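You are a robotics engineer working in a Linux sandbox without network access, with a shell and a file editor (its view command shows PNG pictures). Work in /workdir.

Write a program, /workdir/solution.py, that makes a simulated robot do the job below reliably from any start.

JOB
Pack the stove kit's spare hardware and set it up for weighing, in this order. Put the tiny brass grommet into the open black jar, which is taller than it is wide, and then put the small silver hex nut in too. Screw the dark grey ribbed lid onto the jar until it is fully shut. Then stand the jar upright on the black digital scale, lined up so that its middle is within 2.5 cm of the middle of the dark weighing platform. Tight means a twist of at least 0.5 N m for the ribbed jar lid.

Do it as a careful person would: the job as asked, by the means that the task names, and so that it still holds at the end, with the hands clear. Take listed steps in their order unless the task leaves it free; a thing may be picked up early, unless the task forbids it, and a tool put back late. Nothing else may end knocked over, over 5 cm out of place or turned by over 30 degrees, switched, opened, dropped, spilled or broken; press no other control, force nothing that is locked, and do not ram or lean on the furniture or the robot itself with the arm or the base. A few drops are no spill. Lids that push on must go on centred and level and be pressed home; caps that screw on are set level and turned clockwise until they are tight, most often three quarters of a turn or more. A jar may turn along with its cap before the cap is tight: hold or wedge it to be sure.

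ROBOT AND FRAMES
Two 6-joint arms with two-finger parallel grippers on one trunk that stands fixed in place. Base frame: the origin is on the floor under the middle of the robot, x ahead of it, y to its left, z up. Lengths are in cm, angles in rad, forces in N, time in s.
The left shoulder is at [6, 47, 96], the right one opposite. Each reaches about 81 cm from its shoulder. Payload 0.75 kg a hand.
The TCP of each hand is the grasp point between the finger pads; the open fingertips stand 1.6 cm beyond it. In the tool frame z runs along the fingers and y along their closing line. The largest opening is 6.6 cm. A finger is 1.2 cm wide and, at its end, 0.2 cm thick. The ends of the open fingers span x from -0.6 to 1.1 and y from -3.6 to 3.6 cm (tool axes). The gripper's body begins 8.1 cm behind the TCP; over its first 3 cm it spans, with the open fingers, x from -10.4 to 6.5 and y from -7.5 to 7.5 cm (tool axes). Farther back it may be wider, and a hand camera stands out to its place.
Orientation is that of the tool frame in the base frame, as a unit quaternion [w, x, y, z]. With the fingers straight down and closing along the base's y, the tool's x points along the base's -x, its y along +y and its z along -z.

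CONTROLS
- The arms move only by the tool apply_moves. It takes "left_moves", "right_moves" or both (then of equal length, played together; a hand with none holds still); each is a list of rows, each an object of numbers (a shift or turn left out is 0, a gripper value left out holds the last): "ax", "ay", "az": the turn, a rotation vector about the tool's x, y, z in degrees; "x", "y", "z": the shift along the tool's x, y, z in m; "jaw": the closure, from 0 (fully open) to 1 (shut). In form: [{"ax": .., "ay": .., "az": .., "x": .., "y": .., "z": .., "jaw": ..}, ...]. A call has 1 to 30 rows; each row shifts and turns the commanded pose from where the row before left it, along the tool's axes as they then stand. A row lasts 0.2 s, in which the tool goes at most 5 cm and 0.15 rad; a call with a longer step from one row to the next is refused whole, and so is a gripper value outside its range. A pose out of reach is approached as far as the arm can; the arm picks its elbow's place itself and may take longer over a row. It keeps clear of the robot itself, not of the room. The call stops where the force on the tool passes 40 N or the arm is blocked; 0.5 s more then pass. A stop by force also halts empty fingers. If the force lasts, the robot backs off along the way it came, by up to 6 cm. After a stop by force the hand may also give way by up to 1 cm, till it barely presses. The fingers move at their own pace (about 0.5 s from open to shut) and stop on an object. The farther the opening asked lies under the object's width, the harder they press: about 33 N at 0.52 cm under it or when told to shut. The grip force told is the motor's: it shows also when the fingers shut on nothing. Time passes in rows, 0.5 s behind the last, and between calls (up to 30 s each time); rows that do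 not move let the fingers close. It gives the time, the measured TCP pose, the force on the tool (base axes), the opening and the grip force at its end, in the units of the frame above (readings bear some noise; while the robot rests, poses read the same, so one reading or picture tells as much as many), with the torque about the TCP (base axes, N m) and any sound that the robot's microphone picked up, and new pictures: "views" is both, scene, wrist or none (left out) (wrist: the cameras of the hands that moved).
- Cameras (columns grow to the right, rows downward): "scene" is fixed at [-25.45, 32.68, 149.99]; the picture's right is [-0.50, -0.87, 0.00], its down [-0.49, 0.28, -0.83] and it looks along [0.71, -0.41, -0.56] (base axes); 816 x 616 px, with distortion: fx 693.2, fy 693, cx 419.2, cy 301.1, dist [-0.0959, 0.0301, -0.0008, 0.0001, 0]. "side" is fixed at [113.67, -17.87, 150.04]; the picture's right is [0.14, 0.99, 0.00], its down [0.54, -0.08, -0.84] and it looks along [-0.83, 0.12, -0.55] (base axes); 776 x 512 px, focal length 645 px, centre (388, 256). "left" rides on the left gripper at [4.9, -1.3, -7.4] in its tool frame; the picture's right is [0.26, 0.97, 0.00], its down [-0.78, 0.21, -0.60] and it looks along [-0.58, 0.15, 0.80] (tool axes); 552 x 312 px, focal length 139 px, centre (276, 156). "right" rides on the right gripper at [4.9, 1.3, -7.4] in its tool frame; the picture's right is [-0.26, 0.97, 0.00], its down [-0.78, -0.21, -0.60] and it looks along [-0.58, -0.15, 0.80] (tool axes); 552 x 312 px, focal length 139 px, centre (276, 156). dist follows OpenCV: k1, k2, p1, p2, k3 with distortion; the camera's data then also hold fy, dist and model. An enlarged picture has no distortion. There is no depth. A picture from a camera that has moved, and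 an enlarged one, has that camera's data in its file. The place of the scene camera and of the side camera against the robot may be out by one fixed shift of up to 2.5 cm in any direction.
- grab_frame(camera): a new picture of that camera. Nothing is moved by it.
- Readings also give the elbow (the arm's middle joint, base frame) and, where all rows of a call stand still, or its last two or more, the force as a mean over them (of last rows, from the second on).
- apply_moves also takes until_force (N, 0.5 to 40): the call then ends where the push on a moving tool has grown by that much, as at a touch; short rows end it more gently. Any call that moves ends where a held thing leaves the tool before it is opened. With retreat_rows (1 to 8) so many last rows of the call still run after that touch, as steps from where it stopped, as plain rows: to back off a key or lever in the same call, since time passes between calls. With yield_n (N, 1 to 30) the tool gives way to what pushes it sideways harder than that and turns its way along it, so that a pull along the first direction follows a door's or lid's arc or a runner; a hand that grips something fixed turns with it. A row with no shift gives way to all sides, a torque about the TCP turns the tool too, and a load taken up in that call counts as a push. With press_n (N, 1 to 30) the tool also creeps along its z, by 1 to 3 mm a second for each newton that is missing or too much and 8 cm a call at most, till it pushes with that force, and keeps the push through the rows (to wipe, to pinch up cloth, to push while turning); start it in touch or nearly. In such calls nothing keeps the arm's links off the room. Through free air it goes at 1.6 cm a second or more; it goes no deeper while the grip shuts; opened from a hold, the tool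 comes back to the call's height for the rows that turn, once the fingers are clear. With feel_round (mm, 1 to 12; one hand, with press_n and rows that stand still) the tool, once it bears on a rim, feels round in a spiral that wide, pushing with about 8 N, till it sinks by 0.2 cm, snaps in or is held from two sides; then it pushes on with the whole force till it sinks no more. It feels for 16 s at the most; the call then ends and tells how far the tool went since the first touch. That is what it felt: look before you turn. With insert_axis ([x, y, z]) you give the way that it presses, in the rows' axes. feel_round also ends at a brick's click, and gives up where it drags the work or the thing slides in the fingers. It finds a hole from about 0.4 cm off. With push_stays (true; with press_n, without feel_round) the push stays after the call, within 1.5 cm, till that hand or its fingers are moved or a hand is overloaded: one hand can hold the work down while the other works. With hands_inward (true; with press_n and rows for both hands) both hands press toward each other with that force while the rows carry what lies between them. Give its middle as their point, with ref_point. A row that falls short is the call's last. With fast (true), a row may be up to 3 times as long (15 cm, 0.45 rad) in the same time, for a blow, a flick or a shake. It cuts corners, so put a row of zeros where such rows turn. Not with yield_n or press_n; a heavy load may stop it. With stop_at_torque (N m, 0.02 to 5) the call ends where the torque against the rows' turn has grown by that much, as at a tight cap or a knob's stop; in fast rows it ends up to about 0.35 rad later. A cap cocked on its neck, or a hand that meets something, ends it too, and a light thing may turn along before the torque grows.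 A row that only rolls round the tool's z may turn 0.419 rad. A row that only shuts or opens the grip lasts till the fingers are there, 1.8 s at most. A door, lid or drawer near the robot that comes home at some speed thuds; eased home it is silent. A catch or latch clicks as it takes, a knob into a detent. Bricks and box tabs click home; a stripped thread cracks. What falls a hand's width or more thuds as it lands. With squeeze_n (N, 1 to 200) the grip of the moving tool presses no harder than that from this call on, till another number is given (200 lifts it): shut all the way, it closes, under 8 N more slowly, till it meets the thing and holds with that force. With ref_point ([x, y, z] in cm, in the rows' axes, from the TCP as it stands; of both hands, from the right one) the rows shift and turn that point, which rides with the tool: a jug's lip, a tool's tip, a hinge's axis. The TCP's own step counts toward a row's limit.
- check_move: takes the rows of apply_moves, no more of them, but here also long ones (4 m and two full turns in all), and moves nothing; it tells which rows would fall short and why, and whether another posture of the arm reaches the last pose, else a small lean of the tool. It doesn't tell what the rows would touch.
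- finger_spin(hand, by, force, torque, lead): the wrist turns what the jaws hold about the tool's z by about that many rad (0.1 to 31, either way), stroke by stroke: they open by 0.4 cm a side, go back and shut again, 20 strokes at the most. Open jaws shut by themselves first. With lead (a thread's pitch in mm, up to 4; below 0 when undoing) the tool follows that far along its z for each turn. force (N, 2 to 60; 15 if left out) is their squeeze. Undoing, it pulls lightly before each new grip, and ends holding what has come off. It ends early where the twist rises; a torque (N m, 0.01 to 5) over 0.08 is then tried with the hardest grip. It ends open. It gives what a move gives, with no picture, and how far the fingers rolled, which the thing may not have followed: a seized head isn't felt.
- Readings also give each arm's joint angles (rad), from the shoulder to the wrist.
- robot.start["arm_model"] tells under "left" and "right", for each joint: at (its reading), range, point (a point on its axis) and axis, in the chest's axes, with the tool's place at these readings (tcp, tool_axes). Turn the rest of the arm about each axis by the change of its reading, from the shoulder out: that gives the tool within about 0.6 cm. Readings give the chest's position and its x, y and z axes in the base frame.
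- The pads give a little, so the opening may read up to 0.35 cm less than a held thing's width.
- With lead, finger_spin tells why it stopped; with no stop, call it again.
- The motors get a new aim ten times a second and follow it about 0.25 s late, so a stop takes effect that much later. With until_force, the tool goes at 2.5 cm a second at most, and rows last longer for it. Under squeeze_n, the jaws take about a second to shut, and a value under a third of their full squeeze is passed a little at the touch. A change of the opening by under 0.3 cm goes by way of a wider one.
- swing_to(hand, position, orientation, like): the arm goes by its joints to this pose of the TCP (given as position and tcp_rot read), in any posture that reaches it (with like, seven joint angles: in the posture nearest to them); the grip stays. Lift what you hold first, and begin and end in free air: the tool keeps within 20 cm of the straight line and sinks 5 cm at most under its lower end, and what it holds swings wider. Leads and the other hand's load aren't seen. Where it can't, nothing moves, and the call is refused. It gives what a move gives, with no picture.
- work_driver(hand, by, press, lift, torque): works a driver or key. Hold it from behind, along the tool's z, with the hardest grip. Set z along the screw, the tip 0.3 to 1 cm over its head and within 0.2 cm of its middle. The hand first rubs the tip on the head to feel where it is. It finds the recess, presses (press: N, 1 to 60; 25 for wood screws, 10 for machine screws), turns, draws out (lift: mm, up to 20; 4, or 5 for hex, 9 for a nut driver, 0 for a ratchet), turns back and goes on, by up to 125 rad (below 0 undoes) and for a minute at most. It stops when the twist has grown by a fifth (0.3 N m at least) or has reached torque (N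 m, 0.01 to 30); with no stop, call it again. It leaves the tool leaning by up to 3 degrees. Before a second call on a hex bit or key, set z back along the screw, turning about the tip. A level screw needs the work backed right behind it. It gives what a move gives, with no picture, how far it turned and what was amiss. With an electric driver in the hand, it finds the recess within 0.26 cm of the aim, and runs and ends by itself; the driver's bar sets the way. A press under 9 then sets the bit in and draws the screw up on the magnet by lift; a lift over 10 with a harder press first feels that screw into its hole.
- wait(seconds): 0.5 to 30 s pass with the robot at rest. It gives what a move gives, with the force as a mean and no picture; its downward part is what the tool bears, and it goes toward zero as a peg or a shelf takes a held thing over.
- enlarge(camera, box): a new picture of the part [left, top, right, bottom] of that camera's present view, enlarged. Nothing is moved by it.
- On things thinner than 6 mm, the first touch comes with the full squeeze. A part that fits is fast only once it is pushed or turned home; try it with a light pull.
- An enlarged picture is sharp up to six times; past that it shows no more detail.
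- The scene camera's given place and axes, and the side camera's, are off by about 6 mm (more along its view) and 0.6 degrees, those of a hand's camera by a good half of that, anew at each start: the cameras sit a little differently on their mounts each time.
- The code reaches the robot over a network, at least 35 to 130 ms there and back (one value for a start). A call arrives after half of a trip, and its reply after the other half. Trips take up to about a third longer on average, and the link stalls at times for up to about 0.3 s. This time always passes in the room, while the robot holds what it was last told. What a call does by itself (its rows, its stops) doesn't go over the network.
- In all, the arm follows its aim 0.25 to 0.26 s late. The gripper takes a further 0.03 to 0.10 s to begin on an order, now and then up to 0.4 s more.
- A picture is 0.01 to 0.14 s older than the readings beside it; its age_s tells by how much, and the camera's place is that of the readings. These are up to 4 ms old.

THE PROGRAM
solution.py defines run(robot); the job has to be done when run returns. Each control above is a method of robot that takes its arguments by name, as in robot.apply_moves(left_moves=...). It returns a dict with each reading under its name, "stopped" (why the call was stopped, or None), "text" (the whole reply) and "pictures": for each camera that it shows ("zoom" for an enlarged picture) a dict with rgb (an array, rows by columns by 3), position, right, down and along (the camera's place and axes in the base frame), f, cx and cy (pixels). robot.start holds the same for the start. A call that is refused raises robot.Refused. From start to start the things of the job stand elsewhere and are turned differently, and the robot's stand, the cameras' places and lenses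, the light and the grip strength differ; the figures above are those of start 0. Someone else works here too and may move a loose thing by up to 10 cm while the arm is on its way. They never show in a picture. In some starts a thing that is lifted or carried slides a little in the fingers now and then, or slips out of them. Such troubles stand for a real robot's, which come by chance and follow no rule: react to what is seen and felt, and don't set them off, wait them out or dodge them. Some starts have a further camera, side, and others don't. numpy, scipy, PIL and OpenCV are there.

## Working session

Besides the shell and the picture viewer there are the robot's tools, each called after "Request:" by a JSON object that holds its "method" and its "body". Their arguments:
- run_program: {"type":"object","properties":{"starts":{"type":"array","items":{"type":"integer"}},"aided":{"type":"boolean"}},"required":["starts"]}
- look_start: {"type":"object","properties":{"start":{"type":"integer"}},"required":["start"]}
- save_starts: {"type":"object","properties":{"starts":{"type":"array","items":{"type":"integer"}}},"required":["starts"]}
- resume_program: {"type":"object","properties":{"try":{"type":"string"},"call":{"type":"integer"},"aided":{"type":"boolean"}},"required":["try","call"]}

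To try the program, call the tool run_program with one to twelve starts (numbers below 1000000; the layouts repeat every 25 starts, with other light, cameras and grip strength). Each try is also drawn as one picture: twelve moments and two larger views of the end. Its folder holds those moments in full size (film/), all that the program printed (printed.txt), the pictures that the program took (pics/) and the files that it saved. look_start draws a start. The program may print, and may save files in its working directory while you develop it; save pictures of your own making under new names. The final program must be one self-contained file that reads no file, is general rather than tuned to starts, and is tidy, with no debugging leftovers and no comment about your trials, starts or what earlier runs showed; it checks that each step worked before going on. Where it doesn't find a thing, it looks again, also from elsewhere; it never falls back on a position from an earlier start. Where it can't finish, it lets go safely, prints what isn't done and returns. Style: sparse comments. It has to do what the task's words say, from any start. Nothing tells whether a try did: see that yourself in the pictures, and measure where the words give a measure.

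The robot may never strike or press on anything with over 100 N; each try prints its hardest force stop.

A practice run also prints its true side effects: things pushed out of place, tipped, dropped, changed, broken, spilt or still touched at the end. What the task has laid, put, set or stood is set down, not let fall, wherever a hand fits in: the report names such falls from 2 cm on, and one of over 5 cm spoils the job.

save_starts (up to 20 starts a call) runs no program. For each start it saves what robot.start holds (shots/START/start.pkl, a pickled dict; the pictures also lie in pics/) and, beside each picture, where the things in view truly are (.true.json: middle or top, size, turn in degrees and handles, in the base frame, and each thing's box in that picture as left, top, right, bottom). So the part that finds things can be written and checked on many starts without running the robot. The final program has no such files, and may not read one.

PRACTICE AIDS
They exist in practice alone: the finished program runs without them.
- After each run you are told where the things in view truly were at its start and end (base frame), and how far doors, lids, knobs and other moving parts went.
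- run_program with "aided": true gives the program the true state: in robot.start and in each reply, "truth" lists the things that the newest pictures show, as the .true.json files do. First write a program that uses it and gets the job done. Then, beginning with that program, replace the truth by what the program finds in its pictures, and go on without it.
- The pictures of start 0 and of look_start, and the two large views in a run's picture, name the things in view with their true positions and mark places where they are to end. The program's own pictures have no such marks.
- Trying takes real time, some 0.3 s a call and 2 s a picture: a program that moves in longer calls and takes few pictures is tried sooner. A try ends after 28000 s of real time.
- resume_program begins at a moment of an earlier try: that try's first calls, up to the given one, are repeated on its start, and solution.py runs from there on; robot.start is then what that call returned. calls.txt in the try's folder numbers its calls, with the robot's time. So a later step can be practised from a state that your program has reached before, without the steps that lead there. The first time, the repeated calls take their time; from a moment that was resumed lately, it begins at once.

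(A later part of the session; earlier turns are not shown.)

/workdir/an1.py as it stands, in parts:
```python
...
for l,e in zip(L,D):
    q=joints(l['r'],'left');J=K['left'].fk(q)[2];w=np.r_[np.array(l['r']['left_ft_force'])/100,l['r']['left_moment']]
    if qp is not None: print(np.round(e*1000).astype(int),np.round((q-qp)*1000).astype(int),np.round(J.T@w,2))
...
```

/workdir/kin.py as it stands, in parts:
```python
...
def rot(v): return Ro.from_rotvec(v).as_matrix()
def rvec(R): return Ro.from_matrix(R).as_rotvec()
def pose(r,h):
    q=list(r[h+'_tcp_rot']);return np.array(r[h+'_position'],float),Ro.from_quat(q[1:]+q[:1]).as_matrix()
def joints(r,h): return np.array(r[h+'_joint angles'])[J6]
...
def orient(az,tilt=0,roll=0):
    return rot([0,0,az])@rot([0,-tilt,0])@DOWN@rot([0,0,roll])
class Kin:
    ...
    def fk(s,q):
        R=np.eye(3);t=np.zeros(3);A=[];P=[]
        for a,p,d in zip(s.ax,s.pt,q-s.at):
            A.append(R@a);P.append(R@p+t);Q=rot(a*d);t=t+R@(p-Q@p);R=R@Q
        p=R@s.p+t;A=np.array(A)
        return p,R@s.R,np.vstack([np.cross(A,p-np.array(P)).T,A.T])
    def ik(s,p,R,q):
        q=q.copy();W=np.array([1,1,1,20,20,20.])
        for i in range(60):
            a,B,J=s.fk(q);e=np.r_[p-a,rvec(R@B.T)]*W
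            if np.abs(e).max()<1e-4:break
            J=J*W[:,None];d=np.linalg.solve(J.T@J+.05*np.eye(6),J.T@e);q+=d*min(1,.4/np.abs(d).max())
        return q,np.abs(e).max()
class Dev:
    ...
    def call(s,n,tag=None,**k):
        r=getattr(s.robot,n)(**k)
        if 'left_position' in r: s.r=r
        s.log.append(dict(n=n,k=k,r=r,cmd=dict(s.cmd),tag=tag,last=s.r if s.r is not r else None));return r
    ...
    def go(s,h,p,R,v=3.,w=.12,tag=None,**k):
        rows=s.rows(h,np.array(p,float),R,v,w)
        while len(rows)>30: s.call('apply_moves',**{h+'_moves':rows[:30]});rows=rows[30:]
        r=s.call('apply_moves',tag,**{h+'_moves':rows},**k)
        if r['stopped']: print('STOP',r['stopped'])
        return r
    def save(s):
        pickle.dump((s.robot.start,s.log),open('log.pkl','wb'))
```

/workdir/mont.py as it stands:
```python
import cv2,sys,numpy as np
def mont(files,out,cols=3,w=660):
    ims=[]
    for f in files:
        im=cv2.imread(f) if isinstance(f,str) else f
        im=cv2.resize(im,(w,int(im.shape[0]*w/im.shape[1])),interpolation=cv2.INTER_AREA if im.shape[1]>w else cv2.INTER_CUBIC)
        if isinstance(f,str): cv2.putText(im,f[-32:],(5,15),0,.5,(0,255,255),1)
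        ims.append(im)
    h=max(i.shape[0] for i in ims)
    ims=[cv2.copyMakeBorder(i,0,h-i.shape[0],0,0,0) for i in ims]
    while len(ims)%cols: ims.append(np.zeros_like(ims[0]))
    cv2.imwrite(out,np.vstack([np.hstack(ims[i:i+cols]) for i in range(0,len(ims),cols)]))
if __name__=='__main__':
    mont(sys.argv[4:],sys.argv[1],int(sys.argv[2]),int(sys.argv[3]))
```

View /workdir/v/a.png

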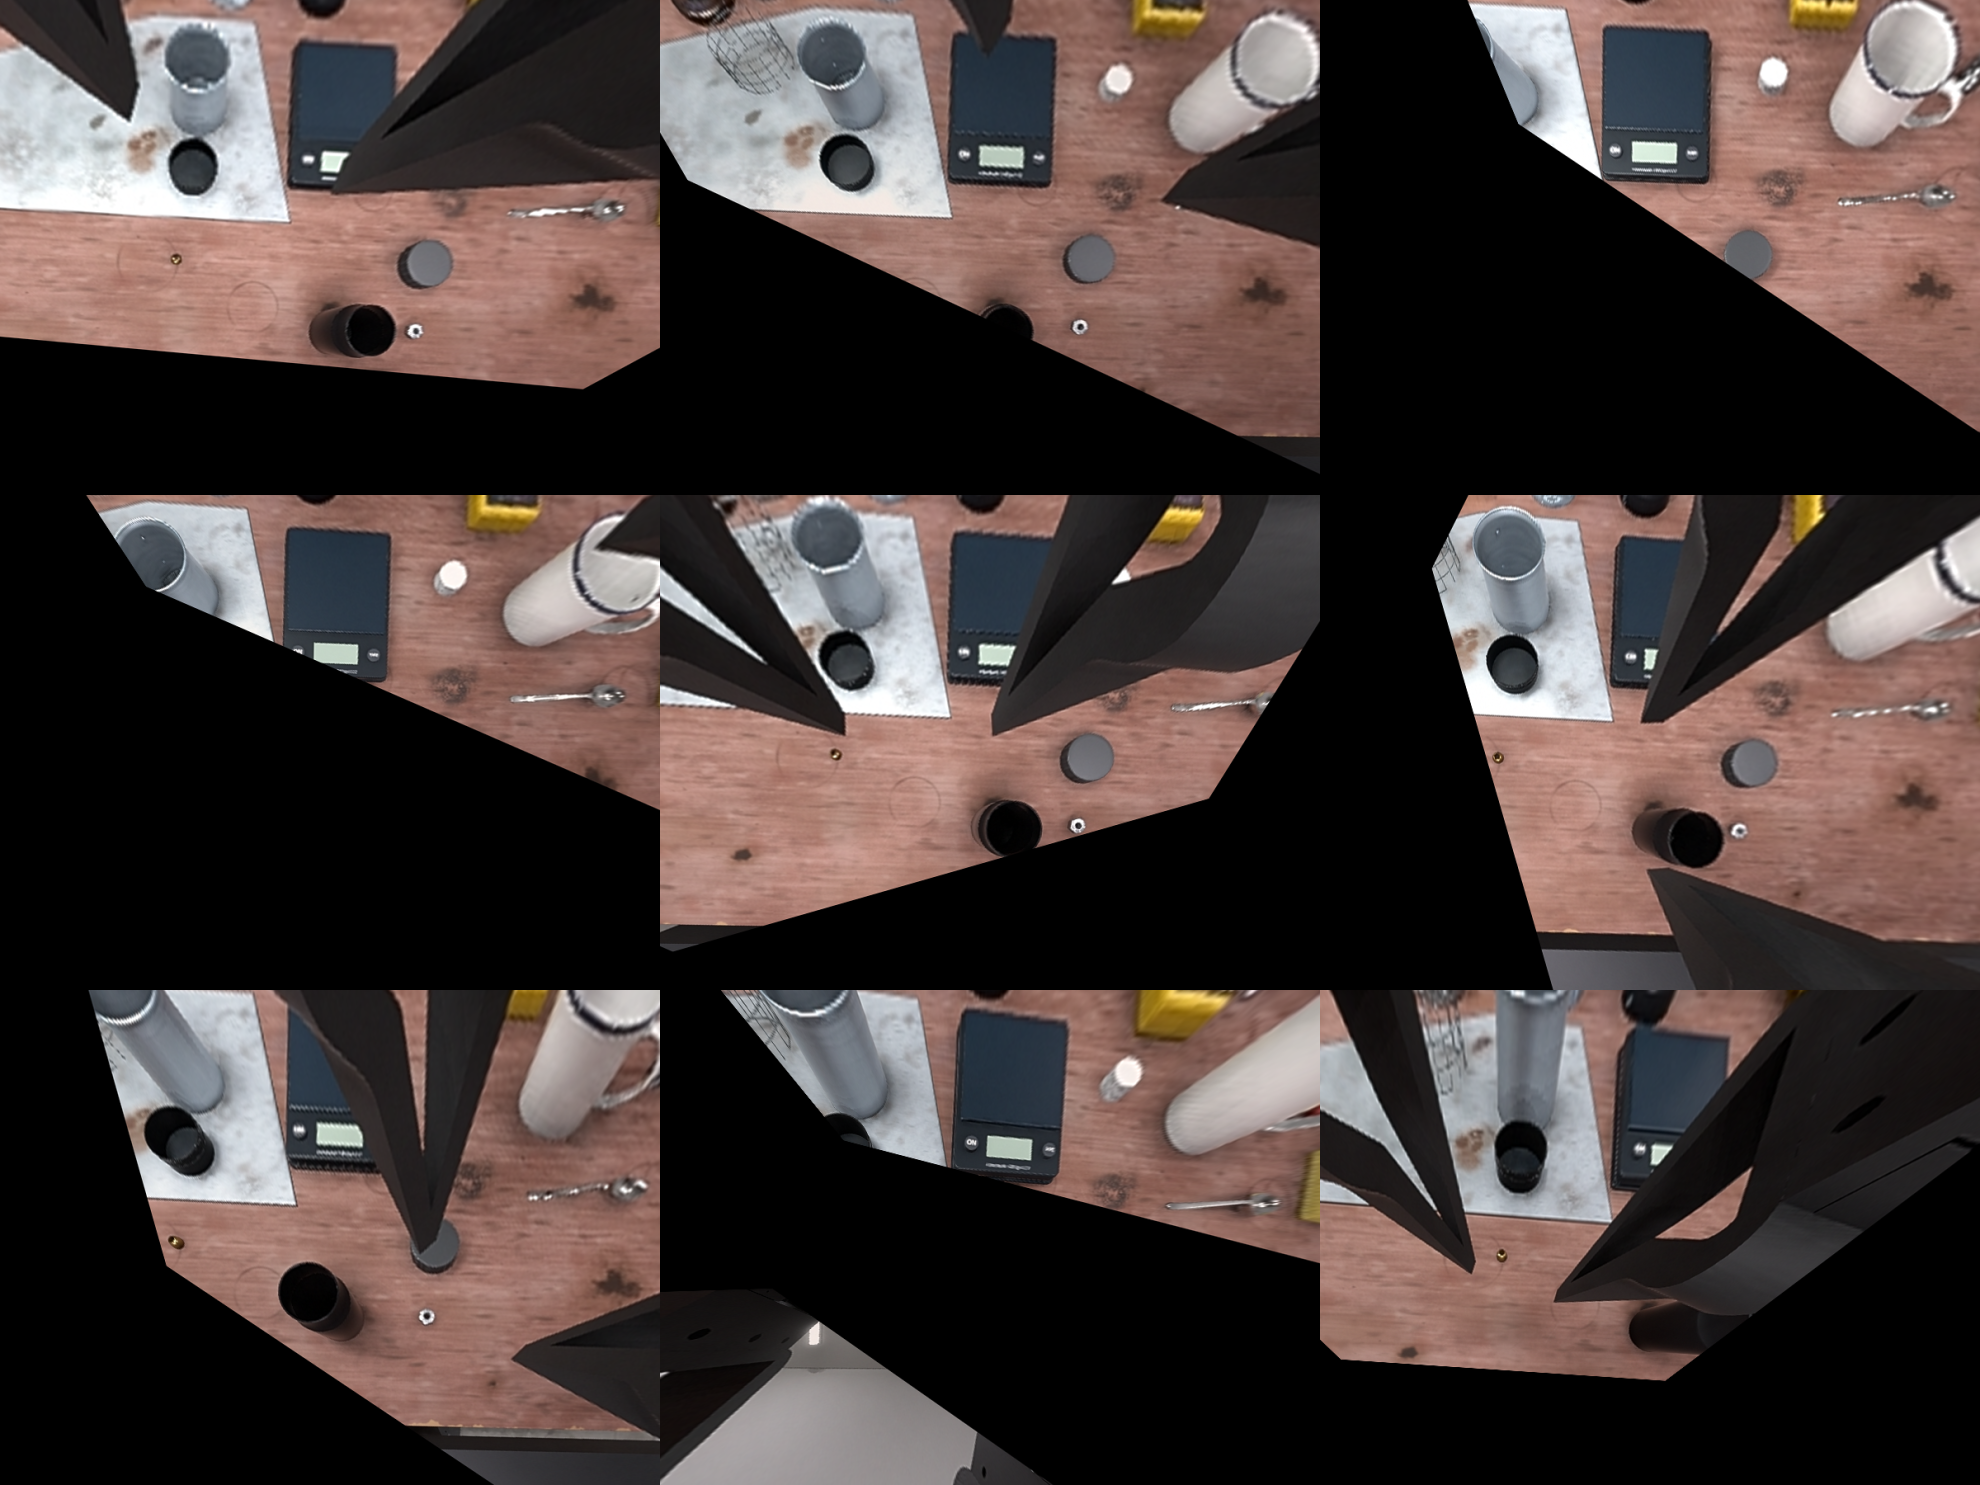

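```bash
cd /workdir; cat > an3.py <<'E'
from kin import *
import cv2,sys
from mont import mont
st,log=pickle.load(open('runs/004_start0/log.pkl','rb'))
def ortho(c,x0=20,x1=55,y0=-10,y1=40,res=.1,z=86):
    C=np.array([c['right'],c['down'],c['along']]);Km=np.array([[c['f'],0,c['cx']-.5],[0,c['f'],c['cy']-.5],[0,0,1]])
    H=Km@C@np.array([[0,-res,x1-c['position'][0]],[-res,0,y1-c['position'][1]],[0,0,z-c['position'][2]]])
    return cv2.warpPerspective(c['rgb'].astype(np.float32),H,(int((y1-y0)/res),int((x1-x0)/res)),flags=cv2.INTER_CUBIC|cv2.WARP_INVERSE_MAP)
def feat(o):
    o=np.maximum(o,1);s=o.sum(2);r=o[...,0]/s;b=o[...,2]/s
    m=((r>.39)&(r<.52)&(s>100)).astype(np.uint8);m=cv2.erode(m,np.ones((7,7))).astype(np.float32)
    L=np.log(s);g=lambda a,k:cv2.GaussianBlur(a*m,(0,0),k)/(cv2.GaussianBlur(m,(0,0),k)+1e-4)
    F=(g(L,1.2)-g(L,10))*m
    return cv2.cvtColor(np.clip(128+F*1500,0,255).astype(np.uint8),cv2.COLOR_GRAY2BGR)
V=[l['r']['pictures']['left'] for l in log if l['tag']=='view' and 'left_moves' in l['k']]
mont([feat(ortho(c)) for c in [V[i] for i in (0,4,6,11,15,16,17)]+[st['pictures']['side'],st['pictures']['scene']]],'v/a.png',3,660)
E
python3 an3.py
```

```text
(no output)
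```

View /workdir/v/a.png

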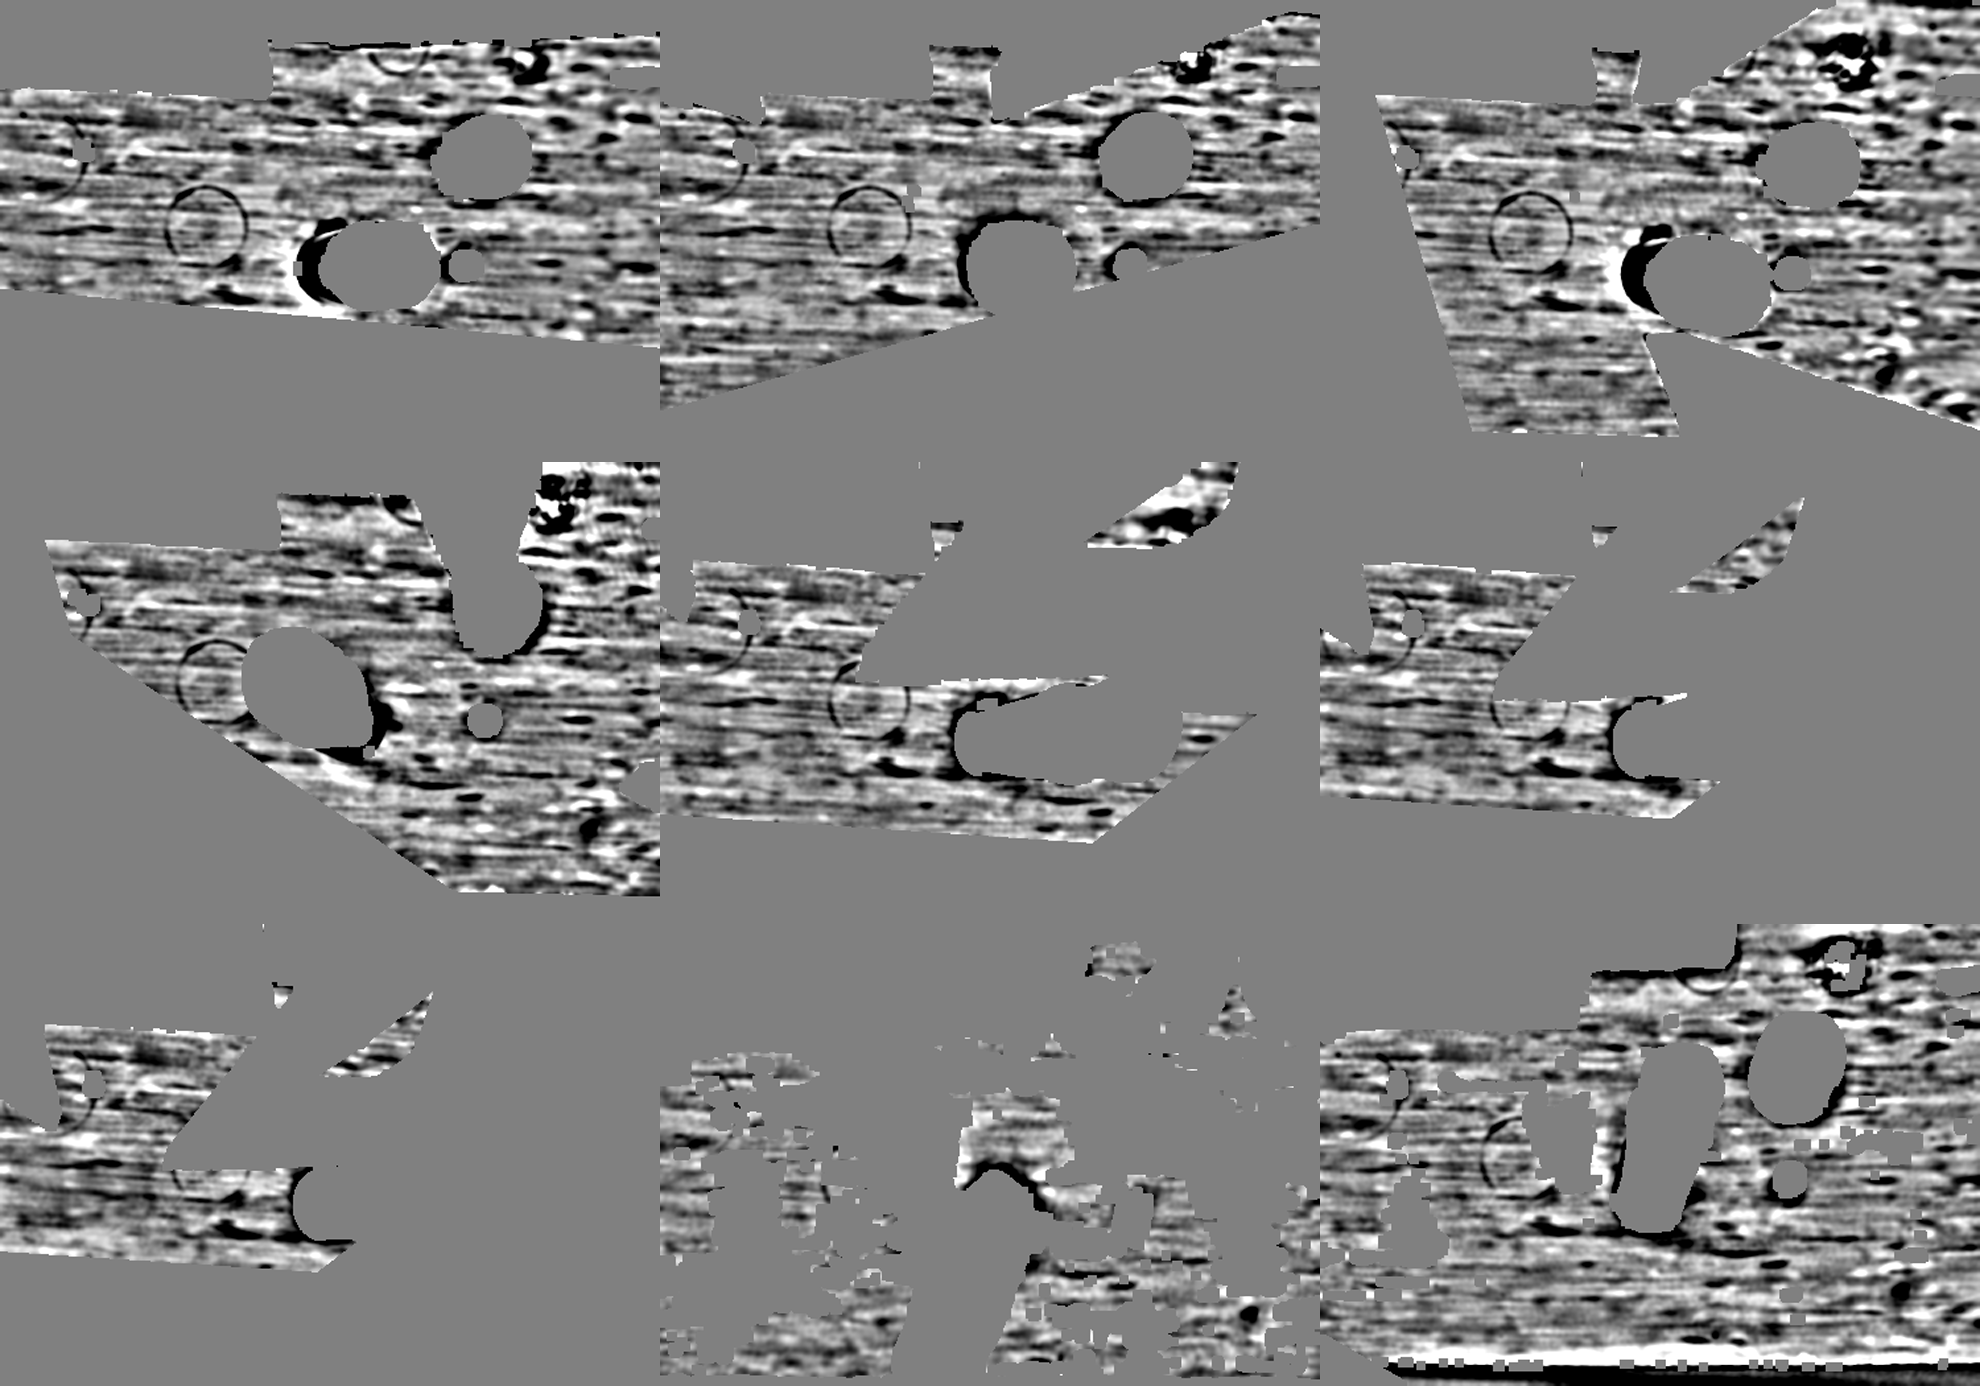

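```bash
cd /workdir; cat > reg.py <<'E'
from kin import *
import cv2
Z=86.;RES=.125;X0,Y0=14.,-60.;NX,NY=int(50/RES),int(130/RES)
class Shot:
    def __init__(s,c):
        s.rgb=c['rgb'];s.K=np.array([[c['f'],0,c['cx']-.5],[0,c.get('fy',c['f']),c['cy']-.5],[0,0,1]])
        if 'dist' in c: s.rgb=cv2.undistort(s.rgb,s.K,np.array(c['dist']))
        s.p0=np.array(c['position'],float);s.R0=Ro.from_matrix(np.array([c['right'],c['down'],c['along']]).T).as_matrix()
        s.p,s.R=s.p0.copy(),s.R0.copy()
    def px(s,P):
        u=(np.asarray(P)-s.p)@s.R@s.K.T;return u[...,:2]/u[...,2:]
    def hit(s,uv,z=Z):
        d=np.c_[np.atleast_2d(uv),np.ones(len(np.atleast_2d(uv)))]@np.linalg.inv(s.K).T@s.R.T
        return s.p+d*((z-s.p[2])/d[:,2:])
    def grain(s):
        im=s.rgb.astype(np.float32)+2
        H=s.K@s.R.T@np.array([[0,RES,X0-s.p[0]],[RES,0,Y0-s.p[1]],[0,0,Z-s.p[2]]])
        o=cv2.warpPerspective(cv2.GaussianBlur(im,(0,0),.5),H,(NY,NX),flags=cv2.INTER_LINEAR|cv2.WARP_INVERSE_MAP)
        jj,ii=np.meshgrid(np.arange(NY),np.arange(NX));w=H[2,0]*jj+H[2,1]*ii+H[2,2]
        dens=np.sqrt(abs(np.linalg.det(H))/np.maximum(w,1e-3)**3)/RES
        o=np.maximum(o,1);L=np.log(o.sum(2));b=cv2.GaussianBlur(o,(0,0),1);c=np.log(b[...,0]/b[...,1]);e=np.log(b[...,0]/b[...,2])
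        ok=(w>1)&(dens>2.2)&(L>4.3)
        red=ok&(c>.15)&(c<.7)
        if red.sum()<200: return np.zeros_like(L),np.zeros_like(L)
        c0,e0,L0=[np.median(a[red]) for a in(c,e,L)]
        m=ok&(abs(c-c0)<.16)&(abs(e-e0)<.22)&(L>L0-.7)&(L<L0+.5)
        m=cv2.erode(m.astype(np.uint8),np.ones((7,7))).astype(np.float32)
        g=lambda a,k:cv2.GaussianBlur(a*m,(0,0),k)/(cv2.GaussianBlur(m,(0,0),k)+1e-4)
        F=g(L,1.)-g(L,4.);F=F/np.sqrt(g(F*F,6)+1e-5)
        return (np.clip(F,-2.5,2.5)*m).astype(np.float32),m
def match(A,B,rad,half=20,step=16,thr=.5):
    (F,M),(G,N)=A,B;out=[]
    cov=cv2.blur(M*(N if rad<10 else cv2.dilate(N,np.ones((rad,rad)))),(2*half,2*half))
    G=np.pad(G,rad);N=np.pad(N,rad)
    for i in range(half,NX-half,step):
        for j in range(half,NY-half,step):
            if cov[i,j]<.5: continue
            f,m=F[i-half:i+half,j-half:j+half],M[i-half:i+half,j-half:j+half]
            g,n=G[i-half:i+half+2*rad,j-half:j+half+2*rad],N[i-half:i+half+2*rad,j-half:j+half+2*rad]
            cc=lambda a,b:cv2.matchTemplate(a,b,cv2.TM_CCORR)
            c=cc(g,f)/np.sqrt((np.maximum(cc(g*g,m),0)+20)*(np.maximum(cc(n,f*f),0)+20))
            a,b=np.unravel_index(c.argmax(),c.shape)
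            if c[a,b]<thr or min(a,b)<1 or max(a,b)>=2*rad: continue
            k=c[a-1:a+2,b-1:b+2];gr=np.array([k[2,1]-k[0,1],k[1,2]-k[1,0]])/2;x=(k[2,2]+k[0,0]-k[0,2]-k[2,0])/4
            Hs=-np.array([[k[2,1]+k[0,1]-2*k[1,1],x],[x,k[1,2]+k[1,0]-2*k[1,1]]])
            if np.linalg.eigvalsh(Hs)[0]<.004: continue
            d=np.linalg.solve(Hs,gr)
            if abs(d).max()>1: continue
            w=f*f*n[a:a+2*half,b:b+2*half];t=np.arange(-half,half);ci,cj=i+w.sum(1)@t/w.sum(),j+w.sum(0)@t/w.sum()
            P=np.array([X0+ci*RES,Y0+cj*RES]);W=np.linalg.cholesky(Hs*20/(1.1-c[a,b])).T/RES
            out.append(np.r_[P,P+(np.array([a,b])-rad+d)*RES,W.ravel(),c[a,b]])
    return np.array(out).reshape(-1,9)
def jac(s,ray):
    d=ray@s.R.T;t=(Z-s.p[2])/d[:,2:];v=d*t
    A=np.zeros((len(d),2,3));A[:,0,0]=A[:,1,1]=1;A[:,:,2]=-d[:,:2]/d[:,2:]
    S=np.stack([np.cross(e,v) for e in np.eye(3)],2)
    return (s.p+v)[:,:2],np.concatenate([A,A@S],2)
def adjust(S,ties,it=8,sp=.7,sr=.06,fix=()):
    n=len(S)
    for k in range(it):
        H=np.zeros((6*n,6*n));g=np.zeros(6*n);allr=[]
        for i,s in enumerate(S):
            w=np.r_[[1/sp**2]*3,[1/sr**2]*3];H[6*i:6*i+6,6*i:6*i+6]+=np.diag(w);g[6*i:6*i+6]+=w*np.r_[s.p-s.p0,rvec(s.R@s.R0.T)]
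        for i,j,ra,rb,W,h0 in ties:
            a,Ja=jac(S[i],ra);b,Jb=jac(S[j],rb);h=S[i].p[2]+S[j].p[2]-2*Z
            J=np.concatenate([Ja,-Jb],2);J[:,:,2]-=(a-b)/h;J[:,:,8]-=(a-b)/h
            r=(W@(a-b)[...,None])[...,0]*h0/h;J=W@J*h0/h;e=(r*r).sum(1);allr.append(e)
            c=max(1.5,40*.4**k)**2;w=.3/(1+e/c)**2
            idx=np.r_[6*i:6*i+6,6*j:6*j+6];Jw=(J*w[:,None,None]).reshape(-1,12)
            H[np.ix_(idx,idx)]+=Jw.T@J.reshape(-1,12);g[idx]+=Jw.T@r.ravel()
        d=-np.linalg.solve(H,g)
        for i,s in enumerate(S): s.p=s.p+d[6*i:6*i+3];s.R=rot(d[6*i+3:6*i+6])@s.R
    return np.concatenate(allr),H
def tie(S,rad,**k):
    G=[s.grain() for s in S];T=[]
    for i in range(len(S)):
        for j in range(i):
            m=match(G[i],G[j],rad,**k)
            if len(m)<4: continue
            z=np.full((len(m),1),Z)
            T.append((i,j,(np.c_[m[:,:2],z]-S[i].p)@S[i].R,(np.c_[m[:,2:4],z]-S[j].p)@S[j].R,m[:,4:8].reshape(-1,2,2),S[i].p[2]+S[j].p[2]-2*Z))
    return T
if __name__=='__main__':
    import sys
    run=sys.argv[1]
    st,log=pickle.load(open(run+'/log.pkl','rb'));S=[]
    for l in log:
        for h,c in l['r'].get('pictures',{}).items():
            if l['tag']=='view' or len(S)<23:
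                s=Shot(c);s.h=h;s.q=joints(l['r'],h);s.r={k:v for k,v in l['r'].items() if k!='pictures'};S.append(s)
    for rad,k in((24,dict(half=28,step=40,thr=.4)),(8,dict(step=30)),(4,dict(step=24))):
        t=time.time();T=tie(S,rad,**k);e,H=adjust(S,T);print(len(T),len(e),np.percentile(np.sqrt(e),[50,80,95]),time.time()-t)
    for i,s in enumerate(S):
        p,R=pose(s.r,s.h);Q=s.R@s.R0.T
        print(s.h,p,'dtcp',s.p+Q@(p-s.p0)-p,'rot',np.degrees(rvec(Q)),'tool',np.degrees(R.T@rvec(Q)),sum(len(t[2]) for t in T if i in t[:2]))
    pickle.dump([s.__dict__ for s in S],open(run+'/ba.pkl','wb'))
E
python3 reg.py runs/004_start0
```

```text
522 12901 [0.452 0.883 1.664] 29.874774932861328
536 21634 [0.375 0.722 1.287] 26.5174663066864
545 33720 [0.37  0.704 1.228] 30.577924251556396
left [ 39.52  30.11 112.  ] dtcp [-0.256 -0.073  0.   ] rot [-1.85   0.932  2.224] tool [ 1.66   0.258 -2.533] 2837
left [ 42.01  15.28 112.03] dtcp [0.016 0.287 0.038] rot [-1.806  1.269  1.869] tool [ 1.649 -0.166 -2.371] 2176
left [ 42.15   1.69 111.92] dtcp [0.187 0.308 0.209] rot [-1.744  1.541  1.277] tool [ 1.603 -0.289 -2.097] 1772
left [ 51.95  11.6  108.11] dtcp [-0.06   0.139  0.084] rot [-2.203  1.43   1.654] tool [ 1.373 -0.263 -2.772] 1049
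left [ 39.69  21.55 103.29] dtcp [-0.073 -0.236  0.204] rot [-1.714  0.793  1.965] tool [ 1.76   0.872 -1.89 ] 2423
left [ 37.72  21.71 103.47] dtcp [ 0.044 -0.043  0.141] rot [-1.534  0.89   2.449] tool [ 1.868 -0.239 -2.365] 2373
left [ 37.64  21.75 103.46] dtcp [ 0.347 -0.152  0.107] rot [-1.679  0.658  2.485] tool [ 0.791 -1.737 -2.405] 2144
left [ 37.63  21.78 103.48] dtcp [ 0.472 -0.454  0.094] rot [-1.923  0.598  2.641] tool [-1.046 -1.85  -2.553] 1976
left [ 37.51  21.67 103.53] dtcp [-0.267 -0.379  0.156] rot [-1.723  1.207  1.856] tool [ 0.519  2.119 -1.764] 1788
left [ 37.53  21.71 103.57] dtcp [-0.119 -0.738  0.16 ] rot [-2.116  1.127  1.996] tool [-1.582  1.913 -1.889] 1649
left [ 34.8    7.   102.15] dtcp [0.159 0.112 0.244] rot [-1.409  1.267  2.42 ] tool [ 1.944 -0.185 -2.373] 2287
left [ 31.88   1.87 101.97] dtcp [0.361 0.342 0.291] rot [-1.255  1.438  1.944] tool [ 1.954  0.021 -1.898] 2229
left [44.31 26.78 99.26] dtcp [-0.091 -0.277  0.116] rot [-1.573  0.606  2.163] tool [ 1.778 -0.217 -2.076] 1301
left [44.36 26.97 99.42] dtcp [0.038 0.084 0.031] rot [-2.048  1.237  2.886] tool [ 0.811  0.119 -3.658] 1669
left [ 49.16  17.52 100.37] dtcp [ 0.269  0.613 -0.008] rot [-2.565  1.643  2.612] tool [-0.267 -0.039 -4.003] 666
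left [36.98 31.89 97.99] dtcp [ 0.054 -0.319  0.099] rot [-1.71   0.298  2.594] tool [ 1.797 -0.242 -2.54 ] 1536
left [36.99 31.92 93.12] dtcp [-0.004 -0.233  0.381] rot [-1.499  0.572  2.898] tool [ 1.631  0.085 -2.882] 1173
left [37.03 31.9  91.13] dtcp [-0.031 -0.256  0.267] rot [-1.434  0.562  3.013] tool [ 1.561  0.098 -3.001] 1032
left [ 37.35  31.72 109.93] dtcp [-0.183 -0.237 -0.091] rot [-1.661  0.731  1.943] tool [ 1.702  0.81  -1.874] 2721
left [ 32.57  28.53 101.64] dtcp [ 0.194 -0.173  0.163] rot [-1.34   0.534  2.477] tool [ 1.619 -0.71  -2.257] 2495
left [ 34.45  29.14 101.75] dtcp [-0.054 -0.189  0.105] rot [-1.506  0.881  2.293] tool [ 1.866 -0.228 -2.183] 2442
left [ 33.91  29.82 101.87] dtcp [ 0.103 -0.249  0.12 ] rot [-1.536  0.487  2.576] tool [ 1.738 -0.662 -2.403] 2468
left [ 35.04  29.07 103.47] dtcp [-0.058 -0.094 -0.051] rot [-1.33   1.026  2.384] tool [ 1.738 -0.13  -2.339] 2524
right [ 39.65 -30.17 112.03] dtcp [-0.311  0.018  0.162] rot [ 0.253  0.251 -1.886] tool [-0.     0.16   1.913] 2182
right [ 42.04 -15.27 112.03] dtcp [-0.348 -0.283  0.041] rot [ 0.358  0.194 -2.022] tool [ 0.127 -0.06   2.058] 2930
right [ 42.11  -1.41 111.73] dtcp [-0.382 -0.24  -0.149] rot [ 0.311  0.43  -1.46 ] tool [0.106 0.056 1.549] 2482
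right [ 41.96   0.63 111.  ] dtcp [-0.392 -0.247 -0.145] rot [ 0.329  0.462 -1.431] tool [0.128 0.055 1.533] 2349
right [ 35.33 -30.75 111.07] dtcp [-0.067  0.464  0.147] rot [ 0.054 -0.51  -1.364] tool [-0.07  -0.365  1.409] 1269
right [ 35.2  -31.   111.03] dtcp [ 0.028 -0.148  0.256] rot [-0.115 -0.499 -1.875] tool [ 0.129 -0.203  1.929] 2197
right [ 35.18 -31.02 110.99] dtcp [ 0.354 -0.278  0.217] rot [ 0.099 -0.355 -1.82 ] tool [ 0.287 -0.267  1.815] 1952
right [ 35.09 -31.07 111.03] dtcp [0.299 0.561 0.08 ] rot [-0.275  0.028 -1.295] tool [0.235 0.144 1.295] 760
right [ 30.08 -11.65 106.79] dtcp [-0.166 -0.093  0.145] rot [-0.42  -0.455 -1.789] tool [0.205 0.024 1.882] 2046
right [ 38.01 -11.92 104.62] dtcp [-0.359 -0.23  -0.167] rot [ 0.523  0.969 -1.587] tool [0.21  0.355 1.887] 2252
right [ 33.33 -32.97 100.38] dtcp [-0.028  0.4    0.232] rot [-0.069 -0.474 -1.585] tool [-0.073 -0.239  1.636] 750
right [ 35.47 -30.34 117.16] dtcp [-0.011  0.402  0.001] rot [-0.304 -0.195 -1.346] tool [0.113 0.034 1.388] 1541
```

```bash
cd /workdir; (python3 reg.py runs/004_start2 > v/o2.txt &  python3 reg.py runs/004_start7 > v/o7.txt; wait); cat > an4.py <<'E'
from kin import *
import sys
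from scipy.optimize import least_squares
for run in sys.argv[1:]:
  st,log=pickle.load(open(run+'/log.pkl','rb'));S=pickle.load(open(run+'/ba.pkl','rb'))
  for h in ('left',):
    K=Kin(st,h);V=[s for s in S if s['h']==h]
    def res(x,mode):
        o=[]
        for s in V:
            p,R=pose(s['r'],h);a,B,J=K.fk(s['q'])
            dq=x[:6].copy()
            if mode>0: dq+=x[16:22]*J[2]/30
            d=J@dq
            pc=s['p0']+d[:3]+np.cross(d[3:],s['p0']-p)+R@x[6:9]; Rc=rot(d[3:])@rot(R@x[9:12])@s['R0']
            c=np.array([38,10,86]);pm=c+(1+x[15])*(s['p']-c)+[x[12],x[13],0]
            e=rvec(s['R']@Rc.T)
            o.append(np.r_[(pm-pc)*10,np.degrees(e)*5])
        return np.r_[np.ravel(o),x[:6]/.1,x[6:9]/.4,x[9:12]/.006,x[12:14]/1,x[14]/.02,x[15]/.02,x[16:22]/.05]
    for mode in (0,1):
        r=least_squares(res,np.zeros(22),args=(mode,));x=r.x;e=r.fun[:6*len(V)].reshape(-1,6)
        print(run,h,mode,'rms mm',e[:,:3].std(0),'deg',e[:,3:].std(0)/5,'\n dq deg',np.degrees(x[:6]),'mount',x[6:9],np.degrees(x[9:12]),'gauge',x[12:16],'grav',np.degrees(x[16:22]))
    if run==sys.argv[1]:print(np.round(e/[1,1,1,5,5,5],2))
E
python3 an4.py runs/004_start0 runs/004_start2 runs/004_start7; grep -h -E "^(left|right)" v/o2.txt | sed -n '1p;5p;8p;15p;24p;29p'; grep -h -E "^(left|right)" v/o7.txt | sed -n '1p;5p;8p;15p;24p;29p'
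```

```text
runs/004_start0 left 0 rms mm [0.498 0.652 0.638] deg [0.122 0.143 0.228] 
 dq deg [-0.548 -0.638  0.422  2.01  -0.205  1.655] mount [ 0.273  0.219 -0.182] [-0.224  0.193 -0.023] gauge [-0.384  0.125  0.     0.011] grav [0. 0. 0. 0. 0. 0.]
runs/004_start0 left 1 rms mm [0.503 0.658 0.677] deg [0.103 0.129 0.228] 
 dq deg [-0.608 -0.331  0.006  2.007 -0.123  1.586] mount [ 0.269  0.218 -0.125] [-0.215  0.172 -0.034] gauge [-0.321  0.149 -0.     0.009] grav [ 0.     0.156 -0.241 -0.906 -0.293 -0.013]
[[-1.    0.78  0.78  0.07  0.15  0.36]
 [ 0.21  1.31 -0.2  -0.05 -0.    0.19]
 [ 0.23 -0.55  0.2  -0.21  0.    0.19]
 [-0.49 -1.25 -0.46 -0.03 -0.07 -0.15]
 [ 0.78 -0.61  0.19 -0.1  -0.2  -0.28]
 [ 0.05 -0.07 -0.08 -0.03  0.02  0.17]
 [ 0.06 -0.   -0.37 -0.08  0.    0.21]
 [ 0.17  0.06 -0.4  -0.09  0.01  0.36]
 [-0.03  0.11  0.08  0.01  0.05 -0.44]
 [ 0.05 -0.38  0.28 -0.12  0.07 -0.3 ]
 [-0.45 -1.01 -0.4  -0.15  0.    0.39]
 [ 1.07  0.73 -0.36 -0.14  0.05  0.12]
 [-0.63 -1.31 -1.05  0.06  0.06 -0.3 ]
 [ 0.43 -0.25  0.44  0.18  0.2   0.14]
 [ 0.12  0.52  0.4  -0.06 -0.01 -0.  ]
 [ 0.57 -0.22 -0.52 -0.09 -0.27 -0.15]
 [ 0.02  0.23  2.13  0.05  0.05 -0.17]
 [-0.44 -0.15  0.74  0.07  0.07 -0.17]
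 [ 0.23  0.83 -1.05  0.05  0.07 -0.02]
 [ 0.49  0.39  0.35  0.01 -0.13 -0.01]
 [-0.72  0.33  0.27  0.01  0.2  -0.21]
 [ 0.07 -0.22  0.19 -0.05 -0.12  0.09]
 [-0.74  0.72 -0.89  0.24  0.35 -0.02]]
runs/004_start2 left 0 rms mm [0.436 0.425 0.484] deg [0.045 0.115 0.08 ] 
 dq deg [ 2.105  0.182  0.128 -5.534 -2.089  1.195] mount [ 0.497  0.041 -0.11 ] [ 0.078 -0.131 -0.077] gauge [-0.033 -0.212  0.     0.002] grav [0. 0. 0. 0. 0. 0.]
runs/004_start2 left 1 rms mm [0.403 0.433 0.474] deg [0.047 0.084 0.08 ] 
 dq deg [ 2.155 -0.145  0.404 -5.533 -2.088  1.297] mount [ 0.494  0.046 -0.087] [ 0.076 -0.148 -0.024] gauge [-0.1   -0.209 -0.     0.002] grav [-0.    -0.143  0.161 -0.744 -0.457 -0.001]
runs/004_start7 left 0 rms mm [0.304 0.357 0.351] deg [0.052 0.07  0.067] 
 dq deg [ 0.438  0.053  0.088 -3.083 -0.109 -2.202] mount [-0.082  0.494  0.393] [ 0.261  0.122 -0.034] gauge [ 0.654  0.68   0.    -0.008] grav [0. 0. 0. 0. 0. 0.]
runs/004_start7 left 1 rms mm [0.294 0.346 0.286] deg [0.056 0.063 0.066] 
 dq deg [ 0.461 -0.051  0.533 -3.083 -0.146 -2.176] mount [-0.076  0.495  0.376] [ 0.261  0.104 -0.03 ] gauge [ 0.625  0.678 -0.    -0.008] grav [-0.    -0.055  0.382 -0.26  -0.493 -0.002]
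left [ 39.52  30.04 112.06] dtcp [0.38  0.474 0.038] rot [ 3.69  -4.184  0.117] tool [-4.85  -2.67   0.695] 2667
left [ 39.9   21.19 103.08] dtcp [ 0.397  0.017 -0.089] rot [ 3.174 -5.136 -1.057] tool [-3.165 -5.185  0.816] 2423
left [ 37.72  21.44 103.23] dtcp [ 1.239  0.37  -0.022] rot [ 3.16  -4.748 -0.935] tool [-0.788  5.683  0.694] 2169
left [ 49.23  17.12 100.31] dtcp [-0.86  -1.021 -0.08 ] rot [ 1.995 -3.381 -4.005] tool [ 1.134 -1.713  5.218] 1079
right [ 39.59 -30.16 111.91] dtcp [-0.254  0.027  0.372] rot [-1.118  0.739  1.7  ] tool [ 0.501  1.062 -1.819] 2317
right [ 34.84 -31.98 112.19] dtcp [ 0.392 -0.084  0.713] rot [-0.635  1.225  1.532] tool [-0.805  0.998 -1.614] 2140
left [ 39.54  30.02 112.12] dtcp [-0.077  0.575 -0.127] rot [ 2.88  -1.331 -2.06 ] tool [-2.78  -0.275  2.551] 2227
left [ 39.79  21.19 103.17] dtcp [-0.129  0.417 -0.261] rot [ 2.105 -1.745 -2.714] tool [-2.149 -1.837  2.617] 1900
left [ 37.68  21.52 103.27] dtcp [ 0.139 -0.352 -0.336] rot [ 2.639 -1.746 -2.676] tool [0.828 3.17  2.537] 2152
left [49.21 17.23 99.8 ] dtcp [-0.18 -0.49 -0.13] rot [ 3.71  -2.222 -3.208] tool [-0.052  0.217  5.38 ] 1163
right [ 39.68 -30.22 111.88] dtcp [ 0.647 -0.552 -0.192] rot [-1.28   0.136  0.953] tool [ 0.987  0.554 -1.134] 1705
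right [ 35.29 -30.75 110.97] dtcp [-0.071 -0.493 -0.276] rot [-1.453  0.092  0.865] tool [ 0.186  1.565 -0.621] 2471
```

```bash
cd /workdir; cat > solution.py <<'E'
import sys; sys.path.insert(0,'/workdir')
from kin import *
def run(robot):
    d=Dev(robot); D=np.radians; h='left';K=d.kin[h]
    out=open('out.txt','w')
    def rep(t):
        q=joints(d.r,h);qc,_=K.ik(*d.cmd[h],q)
        print(t,d.r['time_s'],np.round((qc-q)*1000).astype(int),np.round((q-rep.q)*1000).astype(int),np.array(d.r['left_position'])-d.cmd[h][0],d.r['left_ft_force'],d.r['stopped'],file=out);rep.q=q
    rep.q=joints(d.r,h)
    def swing(p,R):
        x=Ro.from_matrix(R).as_quat();d.cmd[h]=(np.array(p,float),R)
        d.call('swing_to',hand=h,position=list(map(float,p)),orientation=[float(x[3]),*map(float,x[:3])]);rep('swing')
    for base,t in (([30,35,100],0),([38,22,104],0),([32,0,104],0),([55,12,102],55)):
        az=np.arctan2(base[1]-47,base[0]-6)
        swing(base,orient(az,D(t)))
        q0,_=K.ik(*d.cmd[h],joints(d.r,h));print('q0',q0,file=out)
        for sg in (1,-1,1):
          for a in (.04,.045,.05,.052,.054):
            p,R,_=K.fk(q0+sg*a*np.array([1,1,1,1,1,1]));d.go(h,p,R);rep(f'{sg*a:.3f}')
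          d.call('wait',seconds=2);rep('wait')
        rows=[]
        for k,a in enumerate(np.linspace(1.4,.3,7)):
            p,R,_=K.fk(q0+(-1)**k*a*np.array([.005,.02,.012,.007,.007,.007]));rows+=d.rows(h,p,R,v=4.9,w=.14)+[{}]
        rows+=d.rows(h,*K.fk(q0)[:2])
        d.call('apply_moves',left_moves=rows);rep('dither')
    swing([36,26,100],orient(D(-30)))
    d.go(h,[36,26,90],orient(D(-30)));rep('down')
    for f in (5,5,10):
        d.call('apply_moves',left_moves=[{'z':.003}]*15,until_force=f);rep('touch');print(d.r['text'],file=out)
        d.call('apply_moves',left_moves=[{}]);rep('still')
        d.call('apply_moves',left_moves=[{'z':-.01}]*2);rep('up')
    d.call('apply_moves',left_moves=[{'z':-.03}]*3);rep('up')
    d.save()
E
```

```text
(no output)
```

Request:
{"method": "run_program", "body": {"starts": [3]}}

```text
start 3: the program crashed; ended at 54 s after 41 calls; force stops 0; side effects: none; picture: runs/005_start3/film.png
truly, at the start (base frame, cm): brass grommet middle [27.4, 13.7, 86.4], turned 102.0 degrees; black parts jar middle [32.3, 1.6, 89.8], turned -88.0 degrees; nut middle [33.5, 8.1, 86.4], turned 148.0 degrees; scale platform top [62.2, 9.0, 87.8], turned -90.0 degrees; ribbed jar lid middle [43.0, -2.0, 86.8], turned -90.0 degrees; shallow black cup middle [52.8, 26.6, 87.1], turned -90.0 degrees; scale power button middle [54.2, 13.3, 87.6], slid to -0.0 (shut 0.0, open 0.2); teaspoon middle [50.5, -20.0, 86.7], turned -87.0 degrees; scale tare button middle [54.2, 4.7, 87.6], slid to -0.0 (shut 0.0, open 0.2); enamel mug middle [60.0, -17.0, 90.0], turned -120.0 degrees; aluminium pot middle [61.1, 26.3, 89.1], turned -90.0 degrees; aluminium heat sheet middle [59.4, 32.9, 86.1], turned -90.0 degrees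; black digital scale middle [60.0, 9.0, 86.9], turned -90.0 degrees; white bottle cap middle [64.0, -4.5, 86.7], turned -90.0 degrees
truly, at the end (base frame, cm): brass grommet middle [27.4, 13.7, 86.4], turned 102.0 degrees; black parts jar middle [32.3, 1.6, 89.8], turned -88.0 degrees; nut middle [33.5, 8.1, 86.4], turned 148.0 degrees; scale platform top [62.2, 9.0, 87.8], turned -90.0 degrees; shallow black cup middle [52.8, 26.6, 87.1], turned -90.0 degrees; scale power button middle [54.2, 13.3, 87.6], slid to -0.0 (shut 0.0, open 0.2); aluminium pot middle [61.1, 26.3, 89.1], turned -90.0 degrees; scale tare button middle [54.2, 4.7, 87.6], slid to -0.0 (shut 0.0, open 0.2); ribbed jar lid middle [43.0, -2.0, 86.8], turned -90.0 degrees; aluminium heat sheet middle [59.4, 32.9, 86.1], turned -90.0 degrees; black digital scale middle [60.0, 9.0, 86.9], turned -90.0 degrees; small mesh pot stand middle [63.9, 36.8, 88.0], turned -62.0 degrees; teaspoon middle [50.5, -20.0, 86.7], turned -87.0 degrees; thermometer probe middle [75.6, 22.2, 98.1], turned -90.0 degrees; clear water bottle middle [75.2, 22.9, 95.8], turned -90.0 degrees; braided probe lead middle [76.3, 21.2, 93.7]
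truly, parts that move: scale power button slides from 0 (shut) to 2 (open) mm: -0 at the start, -0 to -0 on the way, -0 at the end; scale tare button slides from 0 (shut) to 2 (open) mm: -0 at the start, -0 to -0 on the way, -0 at the end
Traceback (most recent call last):
  File "solution.py", line 15, in run
    swing(base,orient(az,D(t)))
    ~~~~~^^^^^^^^^^^^^^^^^^^^^^
  File "solution.py", line 12, in swing
    d.call('swing_to',hand=h,position=list(map(float,p)),orientation=[float(x[3]),*map(float,x[:3])]);rep('swing')
    ~~~~~~^^^^^^^^^^^^^^^^^^^^^^^^^^^^^^^^^^^^^^^^^^^^^^^^^^^^^^^^^^^^^^^^^^^^^^^^^^^^^^^^^^^^^^^^^^^
  File "/workdir/kin.py", line 37, in call
    r=getattr(s.robot,n)(**k)
Refused: it found no way there; nothing moved
```

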